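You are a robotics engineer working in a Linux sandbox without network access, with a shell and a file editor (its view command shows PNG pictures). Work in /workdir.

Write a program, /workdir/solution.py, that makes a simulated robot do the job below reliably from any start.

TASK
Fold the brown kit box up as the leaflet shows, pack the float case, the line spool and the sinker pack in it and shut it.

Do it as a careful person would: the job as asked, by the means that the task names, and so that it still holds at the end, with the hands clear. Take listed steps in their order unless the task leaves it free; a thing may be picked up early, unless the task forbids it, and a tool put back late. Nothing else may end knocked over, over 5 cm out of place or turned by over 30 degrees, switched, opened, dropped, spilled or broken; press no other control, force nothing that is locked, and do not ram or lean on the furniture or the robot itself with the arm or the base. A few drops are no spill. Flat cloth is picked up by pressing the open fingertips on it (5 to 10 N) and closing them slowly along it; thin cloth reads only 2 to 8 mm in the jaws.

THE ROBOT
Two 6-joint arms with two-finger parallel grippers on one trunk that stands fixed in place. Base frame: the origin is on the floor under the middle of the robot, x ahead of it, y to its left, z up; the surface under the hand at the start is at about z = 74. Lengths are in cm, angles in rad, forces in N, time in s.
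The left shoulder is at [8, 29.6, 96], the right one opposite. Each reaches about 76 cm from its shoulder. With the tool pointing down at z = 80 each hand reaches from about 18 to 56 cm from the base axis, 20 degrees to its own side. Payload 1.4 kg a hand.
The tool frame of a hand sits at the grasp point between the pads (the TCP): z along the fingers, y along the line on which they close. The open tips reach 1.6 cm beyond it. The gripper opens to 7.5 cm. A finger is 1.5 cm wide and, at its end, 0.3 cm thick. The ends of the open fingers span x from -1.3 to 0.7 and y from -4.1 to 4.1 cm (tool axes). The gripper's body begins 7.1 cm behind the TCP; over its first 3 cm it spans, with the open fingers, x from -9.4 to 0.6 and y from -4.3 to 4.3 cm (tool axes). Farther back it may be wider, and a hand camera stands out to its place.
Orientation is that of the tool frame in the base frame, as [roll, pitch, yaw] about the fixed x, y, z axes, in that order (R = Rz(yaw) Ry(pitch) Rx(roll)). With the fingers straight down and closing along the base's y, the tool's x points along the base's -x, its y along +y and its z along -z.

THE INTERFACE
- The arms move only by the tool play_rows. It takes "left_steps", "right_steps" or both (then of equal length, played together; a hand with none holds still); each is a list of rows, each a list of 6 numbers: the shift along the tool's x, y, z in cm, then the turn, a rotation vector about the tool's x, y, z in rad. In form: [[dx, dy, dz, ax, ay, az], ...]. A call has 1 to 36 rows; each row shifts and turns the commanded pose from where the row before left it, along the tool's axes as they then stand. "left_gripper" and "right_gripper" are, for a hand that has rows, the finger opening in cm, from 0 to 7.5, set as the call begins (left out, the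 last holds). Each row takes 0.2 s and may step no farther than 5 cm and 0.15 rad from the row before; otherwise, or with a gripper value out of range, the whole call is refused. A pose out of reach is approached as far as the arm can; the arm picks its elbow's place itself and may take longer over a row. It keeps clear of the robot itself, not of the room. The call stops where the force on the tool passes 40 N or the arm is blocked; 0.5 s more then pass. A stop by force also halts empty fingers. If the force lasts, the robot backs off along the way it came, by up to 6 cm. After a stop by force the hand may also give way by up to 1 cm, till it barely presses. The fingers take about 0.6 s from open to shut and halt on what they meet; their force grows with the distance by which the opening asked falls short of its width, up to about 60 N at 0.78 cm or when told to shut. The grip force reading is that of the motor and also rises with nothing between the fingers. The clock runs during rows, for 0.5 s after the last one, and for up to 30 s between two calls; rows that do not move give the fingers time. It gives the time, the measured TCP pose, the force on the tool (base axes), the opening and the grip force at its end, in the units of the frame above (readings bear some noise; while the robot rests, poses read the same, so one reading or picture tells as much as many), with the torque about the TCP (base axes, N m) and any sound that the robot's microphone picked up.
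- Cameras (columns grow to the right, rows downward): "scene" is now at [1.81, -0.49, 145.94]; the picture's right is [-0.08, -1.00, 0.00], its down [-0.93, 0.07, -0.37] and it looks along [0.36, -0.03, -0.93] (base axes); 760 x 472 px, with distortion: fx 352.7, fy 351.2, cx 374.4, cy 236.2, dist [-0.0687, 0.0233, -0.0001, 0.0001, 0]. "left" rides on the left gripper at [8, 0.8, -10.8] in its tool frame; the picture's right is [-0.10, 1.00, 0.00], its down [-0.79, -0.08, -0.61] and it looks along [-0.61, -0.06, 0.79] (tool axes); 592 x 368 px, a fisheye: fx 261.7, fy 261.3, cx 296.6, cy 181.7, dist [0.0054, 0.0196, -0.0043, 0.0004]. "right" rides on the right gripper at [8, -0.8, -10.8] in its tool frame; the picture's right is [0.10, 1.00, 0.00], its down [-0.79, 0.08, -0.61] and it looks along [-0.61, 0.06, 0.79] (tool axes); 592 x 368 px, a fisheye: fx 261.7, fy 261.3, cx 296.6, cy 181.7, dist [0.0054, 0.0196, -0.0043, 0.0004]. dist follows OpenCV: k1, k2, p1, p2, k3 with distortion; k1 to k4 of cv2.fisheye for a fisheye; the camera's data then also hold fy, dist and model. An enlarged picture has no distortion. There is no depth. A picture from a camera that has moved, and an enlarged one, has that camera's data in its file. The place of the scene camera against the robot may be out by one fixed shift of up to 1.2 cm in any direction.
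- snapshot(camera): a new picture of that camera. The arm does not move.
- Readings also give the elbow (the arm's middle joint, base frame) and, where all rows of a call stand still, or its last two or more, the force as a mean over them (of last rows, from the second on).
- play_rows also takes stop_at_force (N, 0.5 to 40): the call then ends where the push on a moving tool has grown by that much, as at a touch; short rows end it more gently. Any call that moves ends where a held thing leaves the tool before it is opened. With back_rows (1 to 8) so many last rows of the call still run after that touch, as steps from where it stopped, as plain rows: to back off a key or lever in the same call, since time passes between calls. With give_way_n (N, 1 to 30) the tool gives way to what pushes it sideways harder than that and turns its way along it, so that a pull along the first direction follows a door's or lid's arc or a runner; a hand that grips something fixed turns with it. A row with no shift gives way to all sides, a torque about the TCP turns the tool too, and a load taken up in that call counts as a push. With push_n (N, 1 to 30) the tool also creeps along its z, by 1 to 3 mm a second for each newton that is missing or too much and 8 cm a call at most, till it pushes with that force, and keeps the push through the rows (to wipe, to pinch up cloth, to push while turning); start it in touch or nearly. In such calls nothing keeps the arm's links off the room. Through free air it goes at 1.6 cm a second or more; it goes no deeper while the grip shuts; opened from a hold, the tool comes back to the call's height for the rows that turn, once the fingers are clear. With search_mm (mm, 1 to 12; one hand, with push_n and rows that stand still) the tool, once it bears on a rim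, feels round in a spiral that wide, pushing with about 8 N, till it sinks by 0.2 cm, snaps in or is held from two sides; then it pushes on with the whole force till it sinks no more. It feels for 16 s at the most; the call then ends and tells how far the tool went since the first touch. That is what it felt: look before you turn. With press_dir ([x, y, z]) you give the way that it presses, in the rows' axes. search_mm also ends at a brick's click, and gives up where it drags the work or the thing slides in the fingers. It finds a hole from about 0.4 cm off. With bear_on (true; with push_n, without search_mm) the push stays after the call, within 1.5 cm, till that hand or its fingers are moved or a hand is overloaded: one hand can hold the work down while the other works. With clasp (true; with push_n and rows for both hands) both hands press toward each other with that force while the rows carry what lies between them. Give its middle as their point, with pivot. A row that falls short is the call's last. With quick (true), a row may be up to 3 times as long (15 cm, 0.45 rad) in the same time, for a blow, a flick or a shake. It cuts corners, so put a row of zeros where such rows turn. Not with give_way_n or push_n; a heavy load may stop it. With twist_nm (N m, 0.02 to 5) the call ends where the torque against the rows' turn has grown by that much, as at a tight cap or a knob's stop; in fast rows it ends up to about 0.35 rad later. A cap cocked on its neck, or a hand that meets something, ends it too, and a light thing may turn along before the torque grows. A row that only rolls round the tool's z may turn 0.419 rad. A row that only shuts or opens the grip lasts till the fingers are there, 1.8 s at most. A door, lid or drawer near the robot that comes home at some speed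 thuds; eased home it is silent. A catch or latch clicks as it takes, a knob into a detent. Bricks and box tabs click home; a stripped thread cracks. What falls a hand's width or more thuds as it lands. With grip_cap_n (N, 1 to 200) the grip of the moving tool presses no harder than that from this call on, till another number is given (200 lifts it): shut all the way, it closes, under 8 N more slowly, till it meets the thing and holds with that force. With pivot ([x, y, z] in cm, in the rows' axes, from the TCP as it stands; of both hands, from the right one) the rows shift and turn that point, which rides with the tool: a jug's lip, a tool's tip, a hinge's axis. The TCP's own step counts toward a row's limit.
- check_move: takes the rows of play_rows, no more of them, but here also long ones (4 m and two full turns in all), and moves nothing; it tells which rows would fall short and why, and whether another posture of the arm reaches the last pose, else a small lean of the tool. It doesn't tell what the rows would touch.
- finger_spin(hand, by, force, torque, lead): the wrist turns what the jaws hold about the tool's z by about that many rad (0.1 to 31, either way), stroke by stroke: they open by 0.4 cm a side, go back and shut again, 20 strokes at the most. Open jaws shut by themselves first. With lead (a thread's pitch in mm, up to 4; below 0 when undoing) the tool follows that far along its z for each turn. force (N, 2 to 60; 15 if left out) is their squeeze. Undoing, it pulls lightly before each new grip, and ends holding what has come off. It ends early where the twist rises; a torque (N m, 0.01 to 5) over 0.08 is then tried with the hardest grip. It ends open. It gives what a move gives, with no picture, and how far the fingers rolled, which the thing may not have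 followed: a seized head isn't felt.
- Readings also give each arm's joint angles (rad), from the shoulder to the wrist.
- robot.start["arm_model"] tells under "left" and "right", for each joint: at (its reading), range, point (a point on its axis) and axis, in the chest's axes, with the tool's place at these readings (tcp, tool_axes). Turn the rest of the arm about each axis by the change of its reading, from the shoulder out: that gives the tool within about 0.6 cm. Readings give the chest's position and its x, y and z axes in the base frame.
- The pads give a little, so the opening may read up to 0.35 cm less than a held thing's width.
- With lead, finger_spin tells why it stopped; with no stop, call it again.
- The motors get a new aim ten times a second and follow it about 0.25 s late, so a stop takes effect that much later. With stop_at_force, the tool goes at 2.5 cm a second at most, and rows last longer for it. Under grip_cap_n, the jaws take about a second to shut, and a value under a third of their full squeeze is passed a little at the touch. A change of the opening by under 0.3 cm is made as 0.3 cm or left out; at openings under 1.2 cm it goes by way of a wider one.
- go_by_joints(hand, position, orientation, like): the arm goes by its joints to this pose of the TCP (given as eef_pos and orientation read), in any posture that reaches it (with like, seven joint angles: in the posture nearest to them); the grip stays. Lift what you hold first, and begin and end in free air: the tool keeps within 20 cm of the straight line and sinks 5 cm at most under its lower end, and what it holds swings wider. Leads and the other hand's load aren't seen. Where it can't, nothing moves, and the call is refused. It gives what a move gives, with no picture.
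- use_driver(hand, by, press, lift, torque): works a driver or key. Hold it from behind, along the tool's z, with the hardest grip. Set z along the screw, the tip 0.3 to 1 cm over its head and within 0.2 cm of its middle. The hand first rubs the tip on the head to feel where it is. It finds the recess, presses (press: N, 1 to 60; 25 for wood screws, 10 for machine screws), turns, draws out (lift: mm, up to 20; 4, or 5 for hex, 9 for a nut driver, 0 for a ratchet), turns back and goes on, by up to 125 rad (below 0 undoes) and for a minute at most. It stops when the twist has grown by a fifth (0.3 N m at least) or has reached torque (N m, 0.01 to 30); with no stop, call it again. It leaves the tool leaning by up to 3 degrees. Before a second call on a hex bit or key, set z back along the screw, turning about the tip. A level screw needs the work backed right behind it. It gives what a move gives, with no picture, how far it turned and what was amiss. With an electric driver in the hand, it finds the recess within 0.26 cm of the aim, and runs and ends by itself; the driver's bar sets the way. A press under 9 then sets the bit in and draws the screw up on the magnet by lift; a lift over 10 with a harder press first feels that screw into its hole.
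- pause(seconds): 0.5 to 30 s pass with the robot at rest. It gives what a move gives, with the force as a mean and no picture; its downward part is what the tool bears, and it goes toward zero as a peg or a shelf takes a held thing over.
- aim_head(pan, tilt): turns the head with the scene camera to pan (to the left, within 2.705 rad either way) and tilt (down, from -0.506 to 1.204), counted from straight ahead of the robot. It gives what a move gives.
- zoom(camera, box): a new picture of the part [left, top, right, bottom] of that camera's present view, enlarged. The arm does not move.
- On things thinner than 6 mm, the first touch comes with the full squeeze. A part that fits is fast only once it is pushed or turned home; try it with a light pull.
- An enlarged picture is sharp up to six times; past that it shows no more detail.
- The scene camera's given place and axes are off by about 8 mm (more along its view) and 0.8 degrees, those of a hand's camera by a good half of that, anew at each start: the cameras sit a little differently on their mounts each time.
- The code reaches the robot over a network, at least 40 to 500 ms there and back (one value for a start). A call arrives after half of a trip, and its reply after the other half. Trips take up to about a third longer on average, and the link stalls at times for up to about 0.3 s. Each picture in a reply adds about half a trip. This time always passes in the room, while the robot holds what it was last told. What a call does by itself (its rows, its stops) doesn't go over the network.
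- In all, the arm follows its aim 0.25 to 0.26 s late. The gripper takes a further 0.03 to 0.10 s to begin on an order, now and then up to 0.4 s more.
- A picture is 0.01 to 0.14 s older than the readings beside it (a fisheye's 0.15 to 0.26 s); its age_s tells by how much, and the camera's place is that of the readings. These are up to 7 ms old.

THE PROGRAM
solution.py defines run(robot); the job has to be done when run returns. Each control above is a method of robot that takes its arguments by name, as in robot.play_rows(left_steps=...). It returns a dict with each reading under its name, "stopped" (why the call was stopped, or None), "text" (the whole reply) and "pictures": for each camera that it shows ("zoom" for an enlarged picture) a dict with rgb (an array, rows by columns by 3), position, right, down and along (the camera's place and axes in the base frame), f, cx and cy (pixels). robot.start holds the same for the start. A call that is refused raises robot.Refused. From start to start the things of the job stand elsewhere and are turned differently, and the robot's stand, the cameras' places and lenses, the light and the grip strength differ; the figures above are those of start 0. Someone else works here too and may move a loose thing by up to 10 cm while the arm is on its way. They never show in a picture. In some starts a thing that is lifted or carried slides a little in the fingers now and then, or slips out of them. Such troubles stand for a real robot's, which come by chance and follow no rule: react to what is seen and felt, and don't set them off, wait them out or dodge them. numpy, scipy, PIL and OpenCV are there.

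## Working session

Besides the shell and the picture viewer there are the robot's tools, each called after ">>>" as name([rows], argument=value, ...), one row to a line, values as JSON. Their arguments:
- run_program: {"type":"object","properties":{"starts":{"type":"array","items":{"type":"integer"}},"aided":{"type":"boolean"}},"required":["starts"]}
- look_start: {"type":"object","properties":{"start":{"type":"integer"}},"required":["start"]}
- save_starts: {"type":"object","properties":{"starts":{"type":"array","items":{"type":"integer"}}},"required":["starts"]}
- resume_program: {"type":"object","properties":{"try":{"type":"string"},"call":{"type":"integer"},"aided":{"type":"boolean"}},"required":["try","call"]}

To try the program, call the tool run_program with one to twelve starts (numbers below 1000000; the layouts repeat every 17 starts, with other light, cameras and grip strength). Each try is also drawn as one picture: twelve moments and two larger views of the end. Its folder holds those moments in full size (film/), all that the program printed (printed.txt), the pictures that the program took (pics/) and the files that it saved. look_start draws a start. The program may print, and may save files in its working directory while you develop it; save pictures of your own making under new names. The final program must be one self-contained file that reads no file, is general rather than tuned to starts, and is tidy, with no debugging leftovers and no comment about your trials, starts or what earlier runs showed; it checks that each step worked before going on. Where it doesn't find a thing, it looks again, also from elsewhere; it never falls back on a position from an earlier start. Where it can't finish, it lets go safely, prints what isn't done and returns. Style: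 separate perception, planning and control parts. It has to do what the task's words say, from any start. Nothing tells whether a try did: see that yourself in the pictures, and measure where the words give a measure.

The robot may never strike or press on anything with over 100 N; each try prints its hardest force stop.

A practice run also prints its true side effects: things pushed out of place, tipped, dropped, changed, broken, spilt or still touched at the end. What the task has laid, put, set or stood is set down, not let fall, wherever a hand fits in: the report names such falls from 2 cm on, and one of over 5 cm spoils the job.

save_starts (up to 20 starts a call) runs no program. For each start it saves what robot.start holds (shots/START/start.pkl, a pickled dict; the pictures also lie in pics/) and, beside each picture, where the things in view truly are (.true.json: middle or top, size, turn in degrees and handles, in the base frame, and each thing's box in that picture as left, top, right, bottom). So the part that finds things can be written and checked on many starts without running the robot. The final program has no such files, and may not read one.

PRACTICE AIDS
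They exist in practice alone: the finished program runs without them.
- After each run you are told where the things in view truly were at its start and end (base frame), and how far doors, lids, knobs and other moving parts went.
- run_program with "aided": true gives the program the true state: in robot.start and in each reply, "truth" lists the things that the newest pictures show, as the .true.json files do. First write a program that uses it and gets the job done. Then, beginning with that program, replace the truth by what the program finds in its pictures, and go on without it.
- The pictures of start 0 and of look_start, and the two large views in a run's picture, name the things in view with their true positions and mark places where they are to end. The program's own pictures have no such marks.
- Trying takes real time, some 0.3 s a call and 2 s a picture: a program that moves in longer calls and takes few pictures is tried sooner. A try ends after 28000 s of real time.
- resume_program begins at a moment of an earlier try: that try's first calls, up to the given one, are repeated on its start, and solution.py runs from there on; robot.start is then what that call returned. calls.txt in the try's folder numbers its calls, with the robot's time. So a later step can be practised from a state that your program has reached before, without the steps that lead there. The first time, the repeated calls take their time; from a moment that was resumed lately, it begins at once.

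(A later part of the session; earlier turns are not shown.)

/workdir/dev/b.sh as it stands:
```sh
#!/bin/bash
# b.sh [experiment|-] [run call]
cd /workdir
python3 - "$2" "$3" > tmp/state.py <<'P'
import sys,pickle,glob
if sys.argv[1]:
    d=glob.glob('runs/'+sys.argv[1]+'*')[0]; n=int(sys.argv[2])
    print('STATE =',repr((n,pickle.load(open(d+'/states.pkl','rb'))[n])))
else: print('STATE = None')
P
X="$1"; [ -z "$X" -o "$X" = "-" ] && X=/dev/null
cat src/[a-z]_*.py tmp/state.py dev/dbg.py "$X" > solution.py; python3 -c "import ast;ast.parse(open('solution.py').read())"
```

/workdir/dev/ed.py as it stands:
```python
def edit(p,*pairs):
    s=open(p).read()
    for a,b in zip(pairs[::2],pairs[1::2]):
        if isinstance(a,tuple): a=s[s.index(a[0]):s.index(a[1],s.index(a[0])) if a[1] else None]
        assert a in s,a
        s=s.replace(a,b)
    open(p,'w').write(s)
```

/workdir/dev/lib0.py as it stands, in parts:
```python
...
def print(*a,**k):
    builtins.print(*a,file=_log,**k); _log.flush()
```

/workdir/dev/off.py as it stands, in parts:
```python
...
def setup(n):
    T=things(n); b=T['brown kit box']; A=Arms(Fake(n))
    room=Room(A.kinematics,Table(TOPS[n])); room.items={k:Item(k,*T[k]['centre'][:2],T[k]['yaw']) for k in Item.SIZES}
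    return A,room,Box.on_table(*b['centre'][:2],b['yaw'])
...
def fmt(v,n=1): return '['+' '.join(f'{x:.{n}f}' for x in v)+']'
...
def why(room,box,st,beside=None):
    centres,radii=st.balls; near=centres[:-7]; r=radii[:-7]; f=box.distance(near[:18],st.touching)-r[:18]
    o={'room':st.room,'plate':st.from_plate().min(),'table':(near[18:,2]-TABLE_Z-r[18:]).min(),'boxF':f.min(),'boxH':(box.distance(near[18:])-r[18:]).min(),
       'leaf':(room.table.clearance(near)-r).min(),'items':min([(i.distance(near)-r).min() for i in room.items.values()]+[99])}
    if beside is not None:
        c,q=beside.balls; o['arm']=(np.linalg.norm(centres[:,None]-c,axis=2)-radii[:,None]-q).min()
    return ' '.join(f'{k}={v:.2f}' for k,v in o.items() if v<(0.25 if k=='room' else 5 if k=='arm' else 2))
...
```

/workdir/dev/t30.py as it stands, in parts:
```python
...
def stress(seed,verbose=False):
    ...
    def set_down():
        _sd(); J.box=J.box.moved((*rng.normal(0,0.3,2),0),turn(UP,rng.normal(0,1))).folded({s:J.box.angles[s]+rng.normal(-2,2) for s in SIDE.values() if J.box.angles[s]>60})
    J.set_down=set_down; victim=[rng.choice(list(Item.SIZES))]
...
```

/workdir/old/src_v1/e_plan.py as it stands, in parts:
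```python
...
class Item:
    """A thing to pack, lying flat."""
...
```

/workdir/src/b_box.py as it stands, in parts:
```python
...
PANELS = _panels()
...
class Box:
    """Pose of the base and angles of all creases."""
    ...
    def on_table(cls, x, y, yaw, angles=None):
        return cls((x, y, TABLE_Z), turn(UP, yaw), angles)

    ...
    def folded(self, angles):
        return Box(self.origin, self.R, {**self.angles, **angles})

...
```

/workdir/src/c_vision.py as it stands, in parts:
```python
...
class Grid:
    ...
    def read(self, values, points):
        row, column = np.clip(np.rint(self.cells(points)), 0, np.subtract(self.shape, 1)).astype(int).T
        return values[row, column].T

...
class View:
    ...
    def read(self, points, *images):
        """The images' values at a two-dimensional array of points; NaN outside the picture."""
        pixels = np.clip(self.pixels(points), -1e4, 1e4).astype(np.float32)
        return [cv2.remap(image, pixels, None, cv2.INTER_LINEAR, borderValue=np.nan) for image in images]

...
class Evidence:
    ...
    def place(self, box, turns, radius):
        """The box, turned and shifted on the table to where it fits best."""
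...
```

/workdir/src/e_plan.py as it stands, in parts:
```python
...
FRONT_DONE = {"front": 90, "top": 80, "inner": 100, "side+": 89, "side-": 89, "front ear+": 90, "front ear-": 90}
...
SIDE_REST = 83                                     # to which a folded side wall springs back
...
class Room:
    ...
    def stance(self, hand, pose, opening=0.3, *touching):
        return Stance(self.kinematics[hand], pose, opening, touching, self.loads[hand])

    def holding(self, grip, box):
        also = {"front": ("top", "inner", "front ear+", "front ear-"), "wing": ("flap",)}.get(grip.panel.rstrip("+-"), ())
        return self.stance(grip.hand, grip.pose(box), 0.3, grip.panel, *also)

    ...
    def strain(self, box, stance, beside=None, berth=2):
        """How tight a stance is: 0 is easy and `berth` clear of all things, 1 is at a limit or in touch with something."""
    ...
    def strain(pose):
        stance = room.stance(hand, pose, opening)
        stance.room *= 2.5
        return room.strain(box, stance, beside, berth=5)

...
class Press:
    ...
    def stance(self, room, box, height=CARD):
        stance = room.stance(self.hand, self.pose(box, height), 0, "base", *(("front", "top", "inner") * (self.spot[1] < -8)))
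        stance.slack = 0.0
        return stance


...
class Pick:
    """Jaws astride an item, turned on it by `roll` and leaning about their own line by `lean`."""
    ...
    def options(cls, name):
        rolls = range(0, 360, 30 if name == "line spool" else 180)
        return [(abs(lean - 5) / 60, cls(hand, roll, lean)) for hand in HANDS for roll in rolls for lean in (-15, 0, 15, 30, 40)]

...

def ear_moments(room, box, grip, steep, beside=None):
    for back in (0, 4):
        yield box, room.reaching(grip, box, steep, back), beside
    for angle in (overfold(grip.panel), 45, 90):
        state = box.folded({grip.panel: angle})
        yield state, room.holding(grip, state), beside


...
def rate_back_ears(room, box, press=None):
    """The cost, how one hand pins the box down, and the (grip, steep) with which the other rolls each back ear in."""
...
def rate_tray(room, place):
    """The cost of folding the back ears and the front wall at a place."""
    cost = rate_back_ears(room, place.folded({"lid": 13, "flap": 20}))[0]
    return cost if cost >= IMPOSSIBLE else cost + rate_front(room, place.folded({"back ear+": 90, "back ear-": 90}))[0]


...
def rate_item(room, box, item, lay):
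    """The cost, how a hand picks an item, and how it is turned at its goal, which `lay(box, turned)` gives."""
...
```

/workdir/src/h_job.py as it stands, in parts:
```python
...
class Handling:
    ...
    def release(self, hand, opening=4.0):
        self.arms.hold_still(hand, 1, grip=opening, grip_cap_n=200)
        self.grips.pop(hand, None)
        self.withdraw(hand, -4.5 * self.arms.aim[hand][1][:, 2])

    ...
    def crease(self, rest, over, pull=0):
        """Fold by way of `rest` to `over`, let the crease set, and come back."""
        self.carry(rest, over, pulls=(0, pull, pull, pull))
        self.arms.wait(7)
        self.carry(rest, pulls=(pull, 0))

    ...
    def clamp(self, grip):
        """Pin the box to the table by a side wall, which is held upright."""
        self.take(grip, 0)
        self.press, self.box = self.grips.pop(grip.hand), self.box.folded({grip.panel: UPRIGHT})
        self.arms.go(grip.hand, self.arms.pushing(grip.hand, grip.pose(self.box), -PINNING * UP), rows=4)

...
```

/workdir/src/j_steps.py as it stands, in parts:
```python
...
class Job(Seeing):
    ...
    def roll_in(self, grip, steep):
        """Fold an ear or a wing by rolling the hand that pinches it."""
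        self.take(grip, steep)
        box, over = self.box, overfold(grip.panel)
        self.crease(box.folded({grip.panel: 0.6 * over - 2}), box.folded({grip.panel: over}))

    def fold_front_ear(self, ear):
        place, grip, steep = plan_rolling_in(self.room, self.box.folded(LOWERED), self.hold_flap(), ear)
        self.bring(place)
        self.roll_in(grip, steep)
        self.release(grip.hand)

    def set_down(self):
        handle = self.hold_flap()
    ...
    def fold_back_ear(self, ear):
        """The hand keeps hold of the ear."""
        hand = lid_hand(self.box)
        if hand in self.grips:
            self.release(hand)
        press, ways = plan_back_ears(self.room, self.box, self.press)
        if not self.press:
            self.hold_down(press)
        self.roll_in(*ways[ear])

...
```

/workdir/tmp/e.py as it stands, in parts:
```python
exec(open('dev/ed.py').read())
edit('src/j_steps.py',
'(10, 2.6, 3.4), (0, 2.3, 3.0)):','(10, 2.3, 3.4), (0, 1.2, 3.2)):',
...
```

```bash
cat /tmp/bash_jobs.1000/0b375acea7f0/stdout | cut -c1-330
```

```text
42
4 L4 ok cpu 48 [1.3] [-1.6] fl>[57 25] [set the box down(44,6,180) no way to set the box down] [fold back ear+(41,-7,164) no way to fold the back ears] [fold back ear-(40,-11,165) no way to fold the back ears]
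8 L8 ok cpu 50 [-1.0] [0.7] si>[44 -32] [fold back ear+(38,2,179) no way to fold the back ears]
11 L11 ok cpu 58 [0.3] [-0.7] fl>[36 24] [fold back ear+(36,0,188) no way to fold the back ears] [fold back ear+(35,0,181) no way to fold the back ears]
14 L14 ok cpu 36 [-4.3] [1.3] si>[40 -16] limit lfold side wall +1 limit lpack the sinker pack limit lpark
20 L3 ok cpu 76 [1.0] [-2.5] si>[42 -47] [fold back ear+(36,-3,179) no way to fold the back ears]
23 L6 ok cpu 40 [-3.0] [0.6] si>[42 -30] [fold back ear+(36,3,180) no way to fold the back ears]
25 L8 ok cpu 40 [-2.6] [-0.2] si>[56 -37] limit lfold side wall +1 [fold back ear+(36,3,179) no way to fold the back ears]
32 L15 ok cpu 98 [1.2] [0.8] fl>[34 38] [fold back ear+(40,2,352) no way to fold the back ears]
34 L0 ok cpu 42 [1.4] [0.7] si>[40 -34] [fold back ear+(36,4,180) no way to fold the back ears]
```

```bash
cd /workdir && python3 - <<'P'
exec(open('dev/ed.py').read())
edit('src/e_plan.py','''def ear_moments(room, box, grip, steep, beside=None):''','''def rolled_in(box, panel, angle):
    """The box with an ear or a wing turned by a hand, which holds a back ear's wall upright meanwhile."""
    return box.folded({panel: angle, **({PANELS[panel][0]: 88} if panel.startswith("back") else {})})


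def ear_moments(room, box, grip, steep, beside=None):''',
'''        state = box.folded({grip.panel: angle})
        yield state, room.holding(grip, state), beside
''','''        state = rolled_in(box, grip.panel, angle)
        yield state, room.holding(grip, state), beside
''',
'''    cost = rate_back_ears(room, place.folded({"lid": 13, "flap": 20}))[0]
''','''    cost = rate_back_ears(room, place.folded({"lid": 13, "flap": 20, "side+": 79, "side-": 79}))[0]
''')
edit('src/j_steps.py','''        self.crease(box.folded({grip.panel: 0.6 * over - 2}), box.folded({grip.panel: over}))
''','''        self.crease(rolled_in(box, grip.panel, 0.6 * over - 2), rolled_in(box, grip.panel, over))

    def release_ear(self, hand):
        wall = PANELS[self.grips[hand].panel][0]
        self.release(hand)
        self.box = self.box.folded({wall: SIDE_REST})
''',
'''        self.roll_in(grip, steep)
        self.release(grip.hand)

    def set_down''','''        self.roll_in(grip, steep)
        self.release(grip.hand)

    def set_down''',
'''        if hand in self.grips:
            self.release(hand)
        press, ways''','''        if hand in self.grips:
            self.release_ear(hand)
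        press, ways''',
'''        self.release(hand)
        self.clamp(clamp)
''','''        self.release_ear(hand)
        self.clamp(clamp)
''')
P
sed -i "s/^        _sd(); J.box=/        _sd(); log.append(bs(J.box)); J.box=/" dev/t30.py
(OMP_NUM_THREADS=1 python3 dev/t30.py 4 8 11 20 51 55 72 > tmp/o1.txt 2>&1 &  OMP_NUM_THREADS=1 python3 dev/t30.py 23 25 32 34 68 89 > tmp/o2.txt 2>&1; wait); cat tmp/o1.txt tmp/o2.txt | sort -n | cut -c1-300
```

```text
4 fine
8 fine
11 fine
20 fine
23 fine
25 L8 ok cpu 40 [-2.6] [-0.2] (38,3,180) si>[60 -30] limit lfold side wall +1 [pack the sinker pack(42,3,180) no way to move the sinker pack]
32 fine
34 fine
51 fine
55 fine
68 fine
72 L4 FAIL cpu 33 [-1.7] [2.2] (44,0,173) li>[73 35] [pack the line spool(46,6,180) no way to move the line spool] [pack the line spool(46,6,180) no way to move the line spool] [pack the line spool(46,6,180) no way to move the line spool] [pack the line spool(44,0,180) no way to move the line spool]
89 fine
```

```bash
cd /workdir && cat > tmp/t.py <<'P'
exec(open('/workdir/dev/off.py').read())
A,room,_=setup(4); box=Box.on_table(46,3,180).folded({**FRONT_DONE,'back ear+':90,'back ear-':90,'back':31,'lid':19,'flap':72,'wing+':92,'wing-':92})
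print({k:fmt(i.centre[:2]) for k,i in room.items.items()},room.table.back)
room.items={}
for name,y,yaw in (('line spool',35,0),('line spool',42,0),('float case',31,-3),('sinker pack',-37,-61),('sinker pack',-45,-80)):
    o=[]
    for x in range(54,80,3):
        it=Item(name,x,y,yaw); c,p,t=min((rate_item(room,box,it,functools.partial(in_box,name,s)) for s in ([(0,3.4),(0,-3.4)] if name[0]=='f' else [(3.5,2.9),(-3.5,-2.9)])),key=lambda r:r[0])
        o.append(f'{x}:{c:.1f}/{p and p.lean}')
    print(name,y,*o)
it=Item('line spool',72,35,0)
for lean in (40,50,60):
    print(lean,min((room.strain(box,s),why(room,box,s),r) for r in range(0,360,30) for s in [Pick('left',r,lean).stance(room,it,0,7.5)]))
P
python3 tmp/t.py | cut -c1-220; grep -n "class Pick" -A 28 src/e_plan.py | tail -16; grep -h "^  item" runs/07[47]_*/log.txt runs/081_*/log.txt | python3 -c "
import sys,re
last={}
for l in sys.stdin:
    m=re.search(r'#(\d+) (\w+).*true \[(\S+) (\S+) (\S+)\]',l)
    if not m: continue
    n,k,p=int(m[1]),m[2],tuple(map(float,m.groups()[2:]))
    if k in last and 0<=n-last[k][0]<12 and p[2]<75 and 2<((p[0]-last[k][1][0])**2+(p[1]-last[k][1][1])**2)**.5<11: print(k,last[k][1][:2],p[:2],end='; ')
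    last[k]=n,p
"
```

```text
{'float case': '[54.2 30.9]', 'line spool': '[65.9 33.4]', 'sinker pack': '[55.4 -36.6]'} 79.0
line spool 35 54:0.2/15 57:0.2/15 60:0.6/30 63:0.6/30 66:0.9/40 69:0.9/40 72:9.0/None 75:9.0/None 78:9.0/None
line spool 42 54:0.2/15 57:0.5/15 60:0.6/30 63:0.6/30 66:0.9/40 69:1.6/40 72:9.0/None 75:9.0/None 78:9.0/None
float case 31 54:0.2/15 57:0.2/15 60:0.6/30 63:0.6/30 66:0.9/40 69:0.9/40 72:9.0/None 75:9.0/None 78:9.0/None
sinker pack -37 54:0.2/15 57:0.4/15 60:0.4/30 63:1.0/40 66:9.0/None 69:9.0/None 72:9.0/None 75:9.0/None 78:9.0/None
sinker pack -45 54:0.2/15 57:0.4/30 60:1.7/40 63:9.0/None 66:9.0/None 69:9.0/None 72:9.0/None 75:9.0/None 78:9.0/None
40 (np.float64(0.9438461886085546), 'room=0.01', 0)
50 (np.float64(0.610779037327724), 'room=0.18 table=0.78', 30)
60 (np.float64(1.8609927238132045), 'table=-1.72', 0)
463-        low = 0.4 + 0.7 * abs(sind(self.lean)) - item.size[2] / 2
464-        return tool_at(item.centre + (low + height) * UP, item.R @ self.R)
465-
466-    def load(self, item):
467-        p, R = self.pose(item)
468-        return (item.outline() - p) @ R
469-
470-    def stance(self, room, item, height, opening):
471-        return room.stance(self.hand, self.pose(item, height), opening, item.name, "base")
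472-
473-
474-# ======================================================================================
475-# Planning: the steps
476-# ======================================================================================
477-
478-def places(room, box, near, shifts=(-9, -6, -3, 0, 3, 6, 9, 12, -12), turns=(0, -15, 15)):
sinker (42.8, -27.9) (42.4, -36.3); float (43.2, 42.5) (38.8, 44.9); line (54.0, 44.6) (51.4, 49.9); sinker (35.2, -26.9) (35.2, -35.6); float (34.5, 40.4) (33.5, 42.4); sinker (42.7, -27.9) (48.2, -33.6); float (46.3, 35.5) (49.6, 42.3); line (58.1, 31.3) (61.9, 37.2); line (61.7, 38.5) (65.1, 33.5); sinker (35.2, -26.9) (35.1, -35.6); 
```

```bash
cd /workdir && sed -i 's/for lean in (-15, 0, 15, 30, 40)\]/for lean in (-15, 0, 15, 30, 40, 50)]/' src/e_plan.py && grep -c "30, 40, 50" src/e_plan.py && dev/b.sh && cp -r src old/src_083
```

```text
1
```

>>> run_program(starts=[102,105,108,112,113,114,115,116,117,118], aided=true)

```text
start 102: the program ran to its end; ended at 781 s after 408 calls; force stops 0; side effects: none; picture: runs/083_start102/film.png
truly, at the start (base frame, cm): brown kit box middle [31.6, 10.2, 74.1], turned -153.0 degrees; float case middle [36.0, 37.2, 74.9], turned -15.0 degrees; brown kit box inside top [31.7, 10.1, 74.3], turned -153.0 degrees; line spool middle [48.9, 38.9, 74.8], turned -88.0 degrees; sinker pack middle [33.6, -32.0, 74.9], turned -76.0 degrees; brown kit box right back ear middle [26.4, -4.3, 74.1], turned to 0.0 degrees (shut 90.0, open 0.0); brown kit box wall top middle [25.6, 22.4, 74.1], turned to -0.0 degrees (shut 90.0, open 0.0); brown kit box left front ear middle [36.9, 24.9, 74.1], turned to -0.0 degrees (shut 90.0, open 0.0); brown kit box inner wall middle [24.3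, 24.9, 74.1], turned to -0.0 degrees (shut 90.0, open 0.0); brown kit box front wall middle [26.8, 19.8, 74.1], turned to -0.0 degrees (shut 90.0, open 0.0); brown kit box right side middle [21.6, 5.2, 74.1], turned to -0.0 degrees (shut 90.0, open 0.0); brown kit box back wall middle [36.4, 0.6, 74.1], turned to -0.0 degrees (shut 90.0, open 0.0); brown kit box right lid wing middle [32.1, -13.3, 74.1], turned to 0.0 degrees (shut 90.0, open 0.0); brown kit box left side middle [41.7, 15.2, 74.1], turned to 0.0 degrees (shut 90.0, open 0.0); brown kit box lid middle [41.0, -8.5, 74.1], turned to 0.0 degrees (shut 90.0, open 0.0); brown kit box right front ear middle [16.8, 14.8, 74.1], turned to -0.0 degrees (shut 90.0, open 0.0)
truly, at the end (base frame, cm): brown kit box middle [36.1, 0.0, 74.1], turned 180.0 degrees; yellow core pin middle [36.0, -70.9, 75.5], turned -90.0 degrees; brown kit box wall top middle [36.1, 7.8, 79.3], turned to 78.9 degrees (shut 90.0, open 0.0); blue core pin middle [36.0, -75.3, 75.5], turned -90.0 degrees; brown kit box back wall middle [36.0, -8.3, 76.7], turned to 87.7 degrees (shut 90.0, open 0.0); brown kit box front wall middle [36.1, 8.1, 76.7], turned to 89.6 degrees (shut 90.0, open 0.0); brown kit box inner wall middle [36.1, 7.4, 76.9], turned to 100.1 degrees (shut 90.0, open 0.0); brown kit box lid flap middle [36.1, 7.0, 76.7], turned to 86.0 degrees (shut 90.0, open 0.0); teal t-shirt middle [62.9, -36.9, 77.8], its own corners (two of the hem, then the upper outer ends) [[72.6, -33.7, 74.7], [63.3, -33.4, 74.5], [56.0, -29.7, 74.8], [66.3, -46.4, 74.5]], the middle of its top edge [53.4, -40.9, 75.5], 23% lying open
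truly, parts that move: brown kit box right back ear turns from 90 (shut) to 0 (open) degrees: 0 at the start, -7.7 to 155.3 on the way, 91 at the end; brown kit box wall top turns from 90 (shut) to 0 (open) degrees: -0 at the start, -0.1 to 92.5 on the way, 78.9 at the end; brown kit box left front ear turns from 90 (shut) to 0 (open) degrees: -0 at the start, -6.9 to 143.3 on the way, 89.6 at the end; brown kit box inner wall turns from 90 (shut) to 0 (open) degrees: -0 at the start, -0.1 to 108.6 on the way, 100.1 at the end; brown kit box front wall turns from 90 (shut) to 0 (open) degrees: -0 at the start, -0.3 to 90.5 on the way, 89.6 at the end; brown kit box right side turns from 90 (shut) to 0 (open) degrees: -0 at the start, -0 to 139.8 on the way, 91.3 at the end; brown kit box back wall turns from 90 (shut) to 0 (open) degrees: -0 at the start, -2.1 to 90.6 on the way, 87.7 at the end; brown kit box right lid wing turns from 90 (shut) to 0 (open) degrees: 0 at the start, 0 to 155.8 on the way, 92.3 at the end

start 105: the program ran to its end; ended at 871 s after 414 calls; force stops 0; side effects: none; picture: runs/083_start105/film.png
truly, at the start (base frame, cm): brown kit box middle [42.4, -0.3, 74.1], turned 169.0 degrees; float case middle [44.1, 27.2, 74.9], turned 6.0 degrees; brown kit box inside top [42.4, -0.5, 74.3], turned 169.0 degrees; line spool middle [57.7, 24.4, 74.8], turned -104.0 degrees; sinker pack middle [47.6, -41.4, 74.9], turned -96.0 degrees; brown kit box right front ear middle [33.6, 12.5, 74.1], turned to -0.0 degrees (shut 90.0, open 0.0); brown kit box right back ear middle [29.3, -8.5, 74.1], turned to 0.0 degrees (shut 90.0, open 0.0); brown kit box right lid wing middle [28.2, -19.1, 74.1], turned to 0.0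 degrees (shut 90.0, open 0.0); brown kit box back wall middle [40.3, -10.8, 74.1], turned to -0.0 degrees (shut 90.0, open 0.0); brown kit box right side middle [31.4, 1.9, 74.1], turned to 0.0 degrees (shut 90.0, open 0.0); brown kit box lid middle [38.2, -20.8, 74.1], turned to 0.0 degrees (shut 90.0, open 0.0); brown kit box front wall middle [44.5, 10.2, 74.1], turned to -0.0 degrees (shut 90.0, open 0.0); brown kit box wall top middle [45.1, 13.1, 74.1], turned to -0.0 degrees (shut 90.0, open 0.0); brown kit box inner wall middle [45.7, 15.8, 74.1], turned to -0.0 degrees (shut 90.0, open 0.0); brown kit box lid flap middle [36.3, -30.3, 74.1], turned to 0.0 degrees (shut 90.0, open 0.0); brown kit box left back ear middle [51.2, -13.0, 74.1], turned to 0.0 degrees (shut 90.0, open 0.0)
truly, at the end (base frame, cm): brown kit box middle [39.0, 2.9, 74.1], turned 179.0 degrees; brown kit box wall top middle [39.1, 10.8, 79.3], turned to 79.9 degrees (shut 90.0, open 0.0); brown kit box front wall middle [39.1, 11.1, 76.7], turned to 89.5 degrees (shut 90.0, open 0.0); brown kit box inner wall middle [39.1, 10.4, 76.9], turned to 99.2 degrees (shut 90.0, open 0.0); brown kit box lid flap middle [39.1, 10.0, 76.7], turned to 85.8 degrees (shut 90.0, open 0.0)
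truly, parts that move: brown kit box right front ear turns from 90 (shut) to 0 (open) degrees: -0 at the start, -6.7 to 143.8 on the way, 89.6 at the end; brown kit box right back ear turns from 90 (shut) to 0 (open) degrees: 0 at the start, -6.8 to 155.7 on the way, 89.6 at the end; brown kit box right lid wing turns from 90 (shut) to 0 (open) degrees: 0 at the start, 0 to 156.6 on the way, 92.8 at the end; brown kit box back wall turns from 90 (shut) to 0 (open) degrees: -0 at the start, -2.2 to 90.6 on the way, 87.7 at the end; brown kit box right side turns from 90 (shut) to 0 (open) degrees: 0 at the start, 0 to 139.2 on the way, 91.3 at the end; brown kit box lid turns from 90 (shut) to 0 (open) degrees: 0 at the start, 0 to 94 on the way, 94 at the end; brown kit box front wall turns from 90 (shut) to 0 (open) degrees: -0 at the start, -1.1 to 90.5 on the way, 89.5 at the end; brown kit box wall top turns from 90 (shut) to 0 (open) degrees: -0 at the start, -0.1 to 98.5 on the way, 79.9 at the end

start 108: the program ran to its end; ended at 765 s after 395 calls; force stops 0; side effects: none; picture: runs/083_start108/film.png
truly, at the start (base frame, cm): brown kit box middle [49.7, 7.3, 74.1], turned 155.0 degrees; float case middle [46.3, 35.5, 74.9], turned 3.0 degrees; brown kit box inside top [49.7, 7.2, 74.3], turned 155.0 degrees; line spool middle [60.4, 37.1, 74.8], turned -72.0 degrees; sinker pack middle [48.4, -32.1, 74.9], turned -73.0 degrees; brown kit box right lid wing middle [31.6, -7.7, 74.1], turned to 0.0 degrees (shut 90.0, open 0.0); brown kit box right back ear middle [35.1, 2.3, 74.1], turned to 0.0 degrees (shut 90.0, open 0.0); brown kit box lid middle [41.0, -11.7, 74.1], turned to 0.0 degrees (shut 90.0, open 0.0);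 brown kit box back wall middle [45.2, -2.4, 74.1], turned to -0.0 degrees (shut 90.0, open 0.0); brown kit box right side middle [39.6, 12.0, 74.1], turned to 0.0 degrees (shut 90.0, open 0.0); brown kit box lid flap middle [36.9, -20.5, 74.1], turned to 0.0 degrees (shut 90.0, open 0.0); brown kit box right front ear middle [44.1, 21.8, 74.1], turned to -0.0 degrees (shut 90.0, open 0.0); brown kit box left lid wing middle [50.0, -16.2, 74.1], turned to 0.0 degrees (shut 90.0, open 0.0); brown kit box left back ear middle [55.4, -7.1, 74.1], turned to 0.0 degrees (shut 90.0, open 0.0); brown kit box front wall middle [54.3, 17.1, 74.1], turned to -0.0 degrees (shut 90.0, open 0.0); brown kit box wall top middle [55.5, 19.7, 74.1], turned to -0.0 degrees (shut 90.0, open 0.0)
truly, at the end (base frame, cm): brown kit box middle [42.0, -0.4, 74.1], turned -179.0 degrees; brown kit box wall top middle [41.9, 7.4, 79.3], turned to 80.0 degrees (shut 90.0, open 0.0); brown kit box back wall middle [42.0, -8.7, 76.7], turned to 87.7 degrees (shut 90.0, open 0.0)
truly, parts that move: brown kit box right lid wing turns from 90 (shut) to 0 (open) degrees: 0 at the start, 0 to 155.7 on the way, 92.1 at the end; brown kit box right back ear turns from 90 (shut) to 0 (open) degrees: 0 at the start, -8.1 to 155.8 on the way, 89.8 at the end; brown kit box lid turns from 90 (shut) to 0 (open) degrees: 0 at the start, 0 to 93.9 on the way, 93.9 at the end; brown kit box back wall turns from 90 (shut) to 0 (open) degrees: -0 at the start, -2.3 to 90.6 on the way, 87.7 at the end; brown kit box right side turns from 90 (shut) to 0 (open) degrees: 0 at the start, 0 to 140 on the way, 91.3 at the end; brown kit box lid flap turns from 90 (shut) to 0 (open) degrees: 0 at the start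, -20.6 to 124.2 on the way, 85.9 at the end; brown kit box right front ear turns from 90 (shut) to 0 (open) degrees: -0 at the start, -7.9 to 143.3 on the way, 89.6 at the end; brown kit box left lid wing turns from 90 (shut) to 0 (open) degrees: 0 at the start, 0 to 155.1 on the way, 91.8 at the end

start 112: the program ran to its end; ended at 774 s after 397 calls; force stops 0; side effects: none; picture: runs/083_start112/film.png
truly, at the start (base frame, cm): brown kit box middle [47.5, 0.7, 74.1], turned 175.0 degrees; float case middle [49.1, 27.5, 74.9], turned -22.0 degrees; brown kit box inside top [47.5, 0.5, 74.3], turned 175.0 degrees; line spool middle [61.5, 27.2, 74.8], turned -116.0 degrees; sinker pack middle [50.1, -42.3, 74.9], turned -63.0 degrees; brown kit box right front ear middle [37.3, 12.4, 74.1], turned to -0.0 degrees (shut 90.0, open 0.0); brown kit box right side middle [36.3, 1.7, 74.1], turned to 0.0 degrees (shut 90.0, open 0.0); brown kit box front wall middle [48.4, 11.4, 74.1], turned to -0.0 degrees (shut 90.0, open 0.0); brown kit box wall top middle [48.7, 14.2, 74.1], turned to -0.0 degrees (shut 90.0, open 0.0); brown kit box right back ear middle [35.4, -9.0, 74.1], turned to 0.0 degrees (shut 90.0, open 0.0); brown kit box inner wall middle [48.9, 17.1, 74.1], turned to -0.0 degrees (shut 90.0, open 0.0); brown kit box right lid wing middle [35.5, -19.6, 74.1], turned to 0.0 degrees (shut 90.0, open 0.0); brown kit box back wall middle [46.5, -10.0, 74.1], turned to -0.0 degrees (shut 90.0, open 0.0); brown kit box lid middle [45.6, -20.2, 74.1], turned to 0.0 degrees (shut 90.0, open 0.0); brown kit box left front ear middle [59.6, 10.4, 74.1], turned to -0.0 degrees (shut 90.0, open 0.0); brown kit box left side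 middle [58.7, -0.3, 74.1], turned to 0.0 degrees (shut 90.0, open 0.0)
truly, at the end (base frame, cm): brown kit box middle [41.5, 3.1, 74.1], turned 179.0 degrees; brown kit box wall top middle [41.5, 10.9, 79.3], turned to 80.3 degrees (shut 90.0, open 0.0); brown kit box front wall middle [41.5, 11.3, 76.7], turned to 89.5 degrees (shut 90.0, open 0.0); brown kit box inner wall middle [41.5, 10.6, 76.9], turned to 98.8 degrees (shut 90.0, open 0.0); brown kit box lid flap middle [41.5, 10.1, 76.6], turned to 85.5 degrees (shut 90.0, open 0.0)
truly, parts that move: brown kit box right front ear turns from 90 (shut) to 0 (open) degrees: -0 at the start, -6.7 to 143.4 on the way, 89.6 at the end; brown kit box right side turns from 90 (shut) to 0 (open) degrees: 0 at the start, 0 to 139.4 on the way, 91.3 at the end; brown kit box front wall turns from 90 (shut) to 0 (open) degrees: -0 at the start, -1.5 to 90.5 on the way, 89.5 at the end; brown kit box wall top turns from 90 (shut) to 0 (open) degrees: -0 at the start, -0 to 98.1 on the way, 80.3 at the end; brown kit box right back ear turns from 90 (shut) to 0 (open) degrees: 0 at the start, -6.9 to 155.6 on the way, 89.5 at the end; brown kit box inner wall turns from 90 (shut) to 0 (open) degrees: -0 at the start, -0 to 108.2 on the way, 98.8 at the end; brown kit box right lid wing turns from 90 (shut) to 0 (open) degrees: 0 at the start, 0 to 158.6 on the way, 93.8 at the end; brown kit box back wall turns from 90 (shut) to 0 (open) degrees: -0 at the start, -2.5 to 90.6 on the way, 87.7 at the end

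start 113: the program ran to its end; ended at 898 s after 427 calls; force stops 0; side effects: none; picture: runs/083_start113/film.png
truly, at the start (base frame, cm): brown kit box middle [34.6, 5.1, 74.1], turned -175.0 degrees; float case middle [31.6, 30.4, 74.9], turned 6.0 degrees; brown kit box inside top [34.6, 4.9, 74.3], turned -175.0 degrees; line spool middle [46.6, 30.8, 74.8], turned -85.0 degrees; sinker pack middle [34.4, -36.3, 74.9], turned -75.0 degrees; brown kit box back wall middle [35.6, -5.6, 74.1], turned to -0.0 degrees (shut 90.0, open 0.0); brown kit box lid middle [36.6, -15.8, 74.1], turned to 0.0 degrees (shut 90.0, open 0.0); brown kit box right back ear middle [24.5, -6.6, 74.1], turned to 0.0 degrees (shut 90.0, open 0.0); brown kit box right lid wing middle [26.5, -17.1, 74.1], turned to 0.0 degrees (shut 90.0, open 0.0); brown kit box left lid wing middle [46.7, -15.1, 74.1], turned to 0.0 degrees (shut 90.0, open 0.0); brown kit box left back ear middle [46.8, -4.5, 74.1], turned to 0.0 degrees (shut 90.0, open 0.0); brown kit box wall top middle [33.3, 18.6, 74.1], turned to -0.0 degrees (shut 90.0, open 0.0); brown kit box front wall middle [33.6, 15.7, 74.1], turned to -0.0 degrees (shut 90.0, open 0.0); brown kit box right side middle [23.4, 4.0, 74.1], turned to 0.0 degrees (shut 90.0, open 0.0); brown kit box inner wall middle [33.1, 21.4, 74.1], turned to -0.0 degrees (shut 90.0, open 0.0); brown kit box lid flap middle [37.5, -25.5, 74.1], turned to 0.0 degrees (shut 90.0, open 0.0)
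truly, at the end (base frame, cm): brown kit box middle [36.4, 0.3, 74.1], turned 179.0 degrees; brown kit box wall top middle [36.6, 8.2, 79.3], turned to 80.3 degrees (shut 90.0, open 0.0); brown kit box right back ear middle [30.5, -7.3, 76.7], turned to 90.6 degrees (shut 90.0, open 0.0); brown kit box front wall middle [36.6, 8.5, 76.7], turned to 89.5 degrees (shut 90.0, open 0.0); yellow core pin middle [36.0, -75.9, 75.5], turned -90.0 degrees; brown kit box back wall middle [36.3, -7.9, 76.7], turned to 87.7 degrees (shut 90.0, open 0.0); brown kit box inner wall middle [36.6, 7.8, 76.9], turned to 98.8 degrees (shut 90.0, open 0.0); brown kit box lid flap middle [36.6, 7.4, 76.7], turned to 85.9 degrees (shut 90.0, open 0.0); teal t-shirt middle [62.9, -41.9, 77.8], its own corners (two of the hem, then the upper outer ends) [[72.5, -38.7, 74.7], [63.3, -38.4, 74.5], [56.0, -34.7, 74.8], [66.3, -51.4, 74.5]], the middle of its top edge [53.4, -45.9, 75.5], 23% lying open
truly, parts that move: brown kit box back wall turns from 90 (shut) to 0 (open) degrees: -0 at the start, -2.4 to 90.6 on the way, 87.7 at the end; brown kit box lid turns from 90 (shut) to 0 (open) degrees: 0 at the start, 0 to 93.9 on the way, 93.9 at the end; brown kit box right back ear turns from 90 (shut) to 0 (open) degrees: 0 at the start, -6.8 to 155.6 on the way, 90.6 at the end; brown kit box right lid wing turns from 90 (shut) to 0 (open) degrees: 0 at the start, 0 to 157.4 on the way, 93.3 at the end; brown kit box left lid wing turns from 90 (shut) to 0 (open) degrees: 0 at the start, 0 to 158.7 on the way, 94 at the end; brown kit box left back ear turns from 90 (shut) to 0 (open) degrees: 0 at the start, -12.2 to 155.4 on the way, 90.6 at the end; brown kit box wall top turns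 from 90 (shut) to 0 (open) degrees: -0 at the start, -0.1 to 98.1 on the way, 80.3 at the end; brown kit box front wall turns from 90 (shut) to 0 (open) degrees: -0 at the start, -1.4 to 90.5 on the way, 89.5 at the end

start 114: the program ran to its end; ended at 898 s after 411 calls; force stops 0; side effects: none; picture: runs/083_start114/film.png
truly, at the start (base frame, cm): brown kit box middle [34.9, -3.6, 74.1], turned 180.0 degrees; float case middle [29.1, 26.4, 74.9], turned -36.0 degrees; brown kit box inside top [34.9, -3.8, 74.3], turned 180.0 degrees; line spool middle [47.8, 24.2, 74.8], turned -56.0 degrees; sinker pack middle [33.7, -42.4, 74.9], turned -78.0 degrees; brown kit box inner wall middle [35.0, 12.9, 74.1], turned to -0.0 degrees (shut 90.0, open 0.0); brown kit box wall top middle [35.0, 10.0, 74.1], turned to -0.0 degrees (shut 90.0, open 0.0); brown kit box front wall middle [35.0, 7.1, 74.1], turned to -0.0 degrees (shut 90.0, open 0.0); brown kit box back wall middle [34.9, -14.3, 74.1], turned to -0.0 degrees (shut 90.0, open 0.0); brown kit box left front ear middle [46.2, 7.1, 74.1], turned to -0.0 degrees (shut 90.0, open 0.0); brown kit box right back ear middle [23.7, -14.2, 74.1], turned to 0.0 degrees (shut 90.0, open 0.0); brown kit box right front ear middle [23.7, 7.2, 74.1], turned to -0.0 degrees (shut 90.0, open 0.0); brown kit box right side middle [23.7, -3.6, 74.1], turned to 0.0 degrees (shut 90.0, open 0.0); brown kit box lid middle [34.9, -24.5, 74.1], turned to 0.0 degrees (shut 90.0, open 0.0); brown kit box right lid wing middle [24.7, -24.8, 74.1], turned to 0.0 degrees (shut 90.0, open 0.0); brown kit box left back ear middle [46.1, -14.3, 74.1], turned to 0.0 degrees (shut 90.0, open 0.0)
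truly, at the end (base frame, cm): brown kit box middle [35.7, 3.6, 74.1], turned 180.0 degrees; brown kit box wall top middle [35.8, 11.4, 79.3], turned to 80.7 degrees (shut 90.0, open 0.0); brown kit box front wall middle [35.8, 11.8, 76.7], turned to 89.5 degrees (shut 90.0, open 0.0); brown kit box inner wall middle [35.8, 11.1, 76.8], turned to 98.4 degrees (shut 90.0, open 0.0); brown kit box lid flap middle [35.8, 10.6, 76.8], turned to 86.1 degrees (shut 90.0, open 0.0); brown kit box right side middle [27.1, 3.7, 76.7], turned to 91.4 degrees (shut 90.0, open 0.0); brown kit box right back ear middle [29.9, -4.2, 76.6], turned to 89.9 degrees (shut 90.0, open 0.0)
truly, parts that move: brown kit box inner wall turns from 90 (shut) to 0 (open) degrees: -0 at the start, -0.1 to 108.7 on the way, 98.4 at the end; brown kit box wall top turns from 90 (shut) to 0 (open) degrees: -0 at the start, -0.1 to 98.4 on the way, 80.7 at the end; brown kit box front wall turns from 90 (shut) to 0 (open) degrees: -0 at the start, -1.2 to 90.5 on the way, 89.5 at the end; brown kit box back wall turns from 90 (shut) to 0 (open) degrees: -0 at the start, -2.5 to 90.5 on the way, 87.7 at the end; brown kit box left front ear turns from 90 (shut) to 0 (open) degrees: -0 at the start, -10.4 to 143.3 on the way, 89.6 at the end; brown kit box right back ear turns from 90 (shut) to 0 (open) degrees: 0 at the start, -6.3 to 154.7 on the way, 89.9 at the end; brown kit box right front ear turns from 90 (shut) to 0 (open) degrees: -0 at the start, -6.2 to 143.7 on the way, 89.6 at the end; brown kit box right side turns from 90 (shut) to 0 (open) degrees: 0 at the start, 0 to 138.8 on the way, 91.4 at the end

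start 115: the program ran to its end; ended at 820 s after 411 calls; force stops 0; side effects: none; picture: runs/083_start115/film.png
truly, at the start (base frame, cm): brown kit box middle [45.9, 1.1, 74.1], turned 159.0 degrees; float case middle [41.5, 36.8, 74.9], turned -12.0 degrees; brown kit box inside top [45.8, 0.9, 74.3], turned 159.0 degrees; line spool middle [54.8, 35.0, 74.8], turned -105.0 degrees; sinker pack middle [47.2, -31.4, 74.9], turned -85.0 degrees; brown kit box right back ear middle [31.6, -4.9, 74.1], turned to 0.0 degrees (shut 90.0, open 0.0); brown kit box right lid wing middle [28.8, -15.2, 74.1], turned to 0.0 degrees (shut 90.0, open 0.0); brown kit box right side middle [35.4, 5.1, 74.1], turned to 0.0 degrees (shut 90.0, open 0.0); brown kit box back wall middle [42.1, -8.9, 74.1], turned to -0.0 degrees (shut 90.0, open 0.0); brown kit box lid middle [38.4, -18.5, 74.1], turned to 0.0 degrees (shut 90.0, open 0.0); brown kit box lid flap middle [35.0, -27.6, 74.1], turned to 0.0 degrees (shut 90.0, open 0.0); brown kit box right front ear middle [39.2, 15.1, 74.1], turned to -0.0 degrees (shut 90.0, open 0.0); brown kit box left lid wing middle [47.8, -22.4, 74.1], turned to 0.0 degrees (shut 90.0, open 0.0); brown kit box left back ear middle [52.5, -12.9, 74.1], turned to 0.0 degrees (shut 90.0, open 0.0); brown kit box front wall middle [49.7, 11.1, 74.1], turned to -0.0 degrees (shut 90.0, open 0.0); brown kit box left side middle [56.4, -2.9, 74.1], turned to 0.0 degrees (shut 90.0, open 0.0)
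truly, at the end (base frame, cm): brown kit box middle [39.0, 2.8, 74.1], turned 179.0 degrees; brown kit box wall top middle [39.1, 10.7, 79.3], turned to 80.4 degrees (shut 90.0, open 0.0); brown kit box front wall middle [39.1, 11.0, 76.7], turned to 89.5 degrees (shut 90.0, open 0.0); brown kit box inner wall middle [39.1, 10.3, 76.8], turned to 98.7 degrees (shut 90.0, open 0.0); yellow core pin middle [46.0, -70.9, 75.5], turned -90.0 degrees; brown kit box lid flap middle [39.1, 9.9, 76.8], turned to 86.1 degrees (shut 90.0, open 0.0); brown kit box right back ear middle [33.2, -4.9, 76.6], turned to 90.4 degrees (shut 90.0, open 0.0)
truly, parts that move: brown kit box right back ear turns from 90 (shut) to 0 (open) degrees: 0 at the start, -6.8 to 155.9 on the way, 90.4 at the end; brown kit box right lid wing turns from 90 (shut) to 0 (open) degrees: 0 at the start, 0 to 156.4 on the way, 92.7 at the end; brown kit box right side turns from 90 (shut) to 0 (open) degrees: 0 at the start, 0 to 139.4 on the way, 91.2 at the end; brown kit box back wall turns from 90 (shut) to 0 (open) degrees: -0 at the start, -2.6 to 90.6 on the way, 87.7 at the end; brown kit box lid turns from 90 (shut) to 0 (open) degrees: 0 at the start, 0 to 93.6 on the way, 93.6 at the end; brown kit box lid flap turns from 90 (shut) to 0 (open) degrees: 0 at the start, -20.7 to 123.4 on the way, 86.1 at the end; brown kit box right front ear turns from 90 (shut) to 0 (open) degrees: -0 at the start, -6.7 to 143.9 on the way, 89.6 at the end; brown kit box left lid wing turns from 90 (shut) to 0 (open) degrees: 0 at the start, -0.2 to 157.3 on the way, 93.1 at the end

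start 116: the program ran to its end; ended at 778 s after 424 calls; force stops 0; side effects: none; picture: runs/083_start116/film.png
truly, at the start (base frame, cm): brown kit box middle [37.2, 13.1, 74.1], turned 149.0 degrees; float case middle [28.5, 46.6, 74.9], turned -23.0 degrees; brown kit box inside top [37.2, 13.0, 74.3], turned 149.0 degrees; line spool middle [48.3, 46.6, 74.8], turned -92.0 degrees; sinker pack middle [35.5, -22.8, 74.9], turned -106.0 degrees; brown kit box right front ear middle [33.1, 28.1, 74.1], turned to -0.0 degrees (shut 90.0, open 0.0); brown kit box inner wall middle [45.7, 27.3, 74.1], turned to -0.0 degrees (shut 90.0, open 0.0); brown kit box wall top middle [44.2, 24.8, 74.1], turned to -0.0 degrees (shut 90.0, open 0.0); brown kit box right side middle [27.6, 18.9, 74.1], turned to 0.0 degrees (shut 90.0, open 0.0); brown kit box front wall middle [42.7, 22.3, 74.1], turned to -0.0 degrees (shut 90.0, open 0.0); brown kit box lid flap middle [21.5, -13.2, 74.1], turned to 0.0 degrees (shut 90.0, open 0.0); yellow core pin middle [36.0, -60.9, 75.5], turned -90.0 degrees; brown kit box left lid wing middle [35.1, -10.3, 74.1], turned to 0.0 degrees (shut 90.0, open 0.0); blue core pin middle [36.0, -65.3, 75.5], turned -90.0 degrees; teal t-shirt middle [62.9, -26.9, 77.8], its own corners (two of the hem, then the upper outer ends) [[72.6, -23.7, 74.7], [63.3, -23.4, 74.5], [56.0, -19.7, 74.8], [66.3, -36.4, 74.5]], the middle of its top edge [53.4, -30.9, 75.5], 23% lying open; brown kit box lid middle [26.5, -4.8, 74.1], turned to 0.0 degrees (shut 90.0, open 0.0)
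truly, at the end (base frame, cm): brown kit box middle [36.3, 6.1, 74.1], turned 179.0 degrees; yellow core pin middle [36.0, -60.9, 75.5], turned -90.0 degrees; blue core pin middle [36.0, -65.3, 75.5], turned -90.0 degrees; brown kit box wall top middle [36.4, 13.9, 79.3], turned to 80.5 degrees (shut 90.0, open 0.0); brown kit box front wall middle [36.4, 14.3, 76.7], turned to 89.5 degrees (shut 90.0, open 0.0); brown kit box inner wall middle [36.4, 13.6, 76.8], turned to 98.6 degrees (shut 90.0, open 0.0); red core pin middle [36.0, -69.7, 75.4], turned -90.0 degrees; brown kit box lid flap middle [36.4, 13.1, 76.7], turned to 85.9 degrees (shut 90.0, open 0.0); pin board middle [40.7, -65.3, 75.0], turned -90.0 degrees; brown kit box right side middle [27.7, 6.2, 76.7], turned to 91.4 degrees (shut 90.0, open 0.0); brown kit box right lid wing middle [28.2, 5.8, 77.1], turned to 93.3 degrees (shut 90.0, open 0.0); brown kit box lid middle [36.3, 5.4, 79.0], turned to 93.9 degrees (shut 90.0, open 0.0)
truly, parts that move: brown kit box right front ear turns from 90 (shut) to 0 (open) degrees: -0 at the start, -7 to 143 on the way, 89.6 at the end; brown kit box inner wall turns from 90 (shut) to 0 (open) degrees: -0 at the start, -0.1 to 109 on the way, 98.6 at the end; brown kit box wall top turns from 90 (shut) to 0 (open) degrees: -0 at the start, -0.1 to 98.2 on the way, 80.5 at the end; brown kit box right side turns from 90 (shut) to 0 (open) degrees: 0 at the start, 0 to 139.6 on the way, 91.4 at the end; brown kit box front wall turns from 90 (shut) to 0 (open) degrees: -0 at the start, -0.7 to 90.5 on the way, 89.5 at the end; brown kit box lid flap turns from 90 (shut) to 0 (open) degrees: 0 at the start, -20.8 to 123.8 on the way, 85.9 at the end;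 brown kit box left lid wing turns from 90 (shut) to 0 (open) degrees: 0 at the start, -0.2 to 159.2 on the way, 94.1 at the end; brown kit box lid turns from 90 (shut) to 0 (open) degrees: 0 at the start, 0 to 93.9 on the way, 93.9 at the end

start 117: the program ran to its end; ended at 822 s after 391 calls; force stops 0; side effects: none; picture: runs/083_start117/film.png
truly, at the start (base frame, cm): brown kit box middle [45.2, -8.1, 74.1], turned -11.0 degrees; float case middle [40.7, 35.2, 74.9], turned -9.0 degrees; brown kit box inside top [45.3, -8.0, 74.3], turned -11.0 degrees; line spool middle [57.0, 37.2, 74.8], turned -108.0 degrees; sinker pack middle [45.0, -32.9, 74.9], turned -81.0 degrees; brown kit box left side middle [34.2, -6.0, 74.1], turned to -0.0 degrees (shut 90.0, open 0.0); brown kit box left front ear middle [32.2, -16.6, 74.1], turned to -0.0 degrees (shut 90.0, open 0.0); brown kit box left back ear middle [36.3, 4.5, 74.1], turned to 0.0 degrees (shut 90.0, open 0.0); brown kit box front wall middle [43.2, -18.7, 74.1], turned to -0.0 degrees (shut 90.0, open 0.0); brown kit box wall top middle [42.6, -21.5, 74.1], turned to -0.0 degrees (shut 90.0, open 0.0); brown kit box back wall middle [47.3, 2.4, 74.1], turned to -0.0 degrees (shut 90.0, open 0.0); brown kit box left lid wing middle [39.3, 14.7, 74.1], turned to 0.0 degrees (shut 90.0, open 0.0); brown kit box inner wall middle [42.1, -24.3, 74.1], turned to -0.0 degrees (shut 90.0, open 0.0); brown kit box right side middle [56.2, -10.3, 74.1], turned to -0.0 degrees (shut 90.0, open 0.0); brown kit box lid middle [49.2, 12.4, 74.1], turned to 0.0 degrees (shut 90.0, open 0.0); brown kit box right front ear middle [54.2, -20.8, 74.1], turned to -0.0 degrees (shut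 90.0, open 0.0)
truly, at the end (base frame, cm): brown kit box middle [38.6, -2.7, 74.1], turned 0.0 degrees; brown kit box left front ear middle [33.0, -10.6, 76.6], turned to 89.6 degrees (shut 90.0, open 0.0); brown kit box wall top middle [38.7, -10.6, 79.3], turned to 80.4 degrees (shut 90.0, open 0.0); brown kit box front wall middle [38.7, -10.9, 76.7], turned to 89.5 degrees (shut 90.0, open 0.0); brown kit box inner wall middle [38.7, -10.2, 76.8], turned to 98.7 degrees (shut 90.0, open 0.0); brown kit box lid flap middle [38.7, -9.7, 76.8], turned to 86.1 degrees (shut 90.0, open 0.0); yellow core pin middle [46.0, -70.9, 75.5], turned -90.0 degrees
truly, parts that move: brown kit box left side turns from 90 (shut) to 0 (open) degrees: -0 at the start, -0 to 138.5 on the way, 91.1 at the end; brown kit box left front ear turns from 90 (shut) to 0 (open) degrees: -0 at the start, -5.6 to 143.7 on the way, 89.6 at the end; brown kit box left back ear turns from 90 (shut) to 0 (open) degrees: 0 at the start, -5.8 to 155.9 on the way, 89.7 at the end; brown kit box front wall turns from 90 (shut) to 0 (open) degrees: -0 at the start, -0.4 to 90.5 on the way, 89.5 at the end; brown kit box wall top turns from 90 (shut) to 0 (open) degrees: -0 at the start, -0.1 to 98.4 on the way, 80.4 at the end; brown kit box back wall turns from 90 (shut) to 0 (open) degrees: -0 at the start, -2.3 to 90.5 on the way, 87.7 at the end; brown kit box left lid wing turns from 90 (shut) to 0 (open) degrees: 0 at the start, 0 to 158.6 on the way, 93.9 at the end; brown kit box inner wall turns from 90 (shut) to 0 (open) degrees: -0 at the start, -0 to 108 on the way, 98.7 at the end

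start 118: the program ran to its end; ended at 775 s after 438 calls; force stops 1, the hardest at 40 N; side effects: none; picture: runs/083_start118/film.png
truly, at the start (base frame, cm): brown kit box middle [45.5, 18.1, 74.1], turned -150.0 degrees; float case middle [43.2, 42.5, 74.9], turned 2.0 degrees; brown kit box inside top [45.6, 17.9, 74.3], turned -150.0 degrees; line spool middle [58.7, 41.5, 74.8], turned -101.0 degrees; sinker pack middle [42.8, -27.9, 74.9], turned -82.0 degrees; brown kit box right back ear middle [41.1, 3.3, 74.1], turned to 0.0 degrees (shut 90.0, open 0.0); brown kit box inner wall middle [37.4, 32.4, 74.1], turned to -0.0 degrees (shut 90.0, open 0.0); brown kit box right side middle [35.8, 12.5, 74.1], turned to 0.0 degrees (shut 90.0, open 0.0); brown kit box wall top middle [38.8, 29.9, 74.1], turned to -0.0 degrees (shut 90.0, open 0.0); brown kit box front wall middle [40.2, 27.4, 74.1], turned to -0.0 degrees (shut 90.0, open 0.0); brown kit box right front ear middle [30.5, 21.9, 74.1], turned to -0.0 degrees (shut 90.0, open 0.0); brown kit box right lid wing middle [47.2, -5.4, 74.1], turned to 0.0 degrees (shut 90.0, open 0.0); brown kit box left front ear middle [49.9, 33.0, 74.1], turned to -0.0 degrees (shut 90.0, open 0.0); brown kit box back wall middle [50.9, 8.8, 74.1], turned to -0.0 degrees (shut 90.0, open 0.0); brown kit box lid middle [55.9, -0.1, 74.1], turned to 0.0 degrees (shut 90.0, open 0.0); brown kit box left side middle [55.3, 23.6, 74.1], turned to 0.0 degrees (shut 90.0, open 0.0)
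truly, at the end (base frame, cm): brown kit box middle [39.0, -1.7, 74.1], turned 180.0 degrees; yellow core pin middle [46.0, -65.9, 75.5], turned -90.0 degrees; brown kit box right back ear middle [33.2, -9.4, 76.7], turned to 90.5 degrees (shut 90.0, open 0.0); blue core pin middle [46.0, -70.3, 75.5], turned -90.0 degrees; brown kit box back wall middle [39.0, -9.9, 76.7], turned to 87.7 degrees (shut 90.0, open 0.0); brown kit box wall top middle [39.0, 6.2, 79.3], turned to 80.5 degrees (shut 90.0, open 0.0); red core pin middle [46.0, -74.7, 75.4], turned -90.0 degrees
truly, parts that move: brown kit box right back ear turns from 90 (shut) to 0 (open) degrees: 0 at the start, -5.9 to 155.4 on the way, 90.5 at the end; brown kit box inner wall turns from 90 (shut) to 0 (open) degrees: -0 at the start, -0.1 to 108.2 on the way, 98.6 at the end; brown kit box right side turns from 90 (shut) to 0 (open) degrees: 0 at the start, 0 to 138.6 on the way, 89.6 at the end; brown kit box wall top turns from 90 (shut) to 0 (open) degrees: -0 at the start, -0.1 to 98.1 on the way, 80.5 at the end; brown kit box front wall turns from 90 (shut) to 0 (open) degrees: -0 at the start, -1.4 to 90.5 on the way, 89.5 at the end; brown kit box right front ear turns from 90 (shut) to 0 (open) degrees: -0 at the start, -5.8 to 143.8 on the way, 89.6 at the end; brown kit box right lid wing turns from 90 (shut) to 0 (open) degrees: 0 at the start, 0 to 156.4 on the way, 92.4 at the end; brown kit box left front ear turns from 90 (shut) to 0 (open) degrees: -0 at the start, -10.4 to 142.5 on the way, 89.6 at the end
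```

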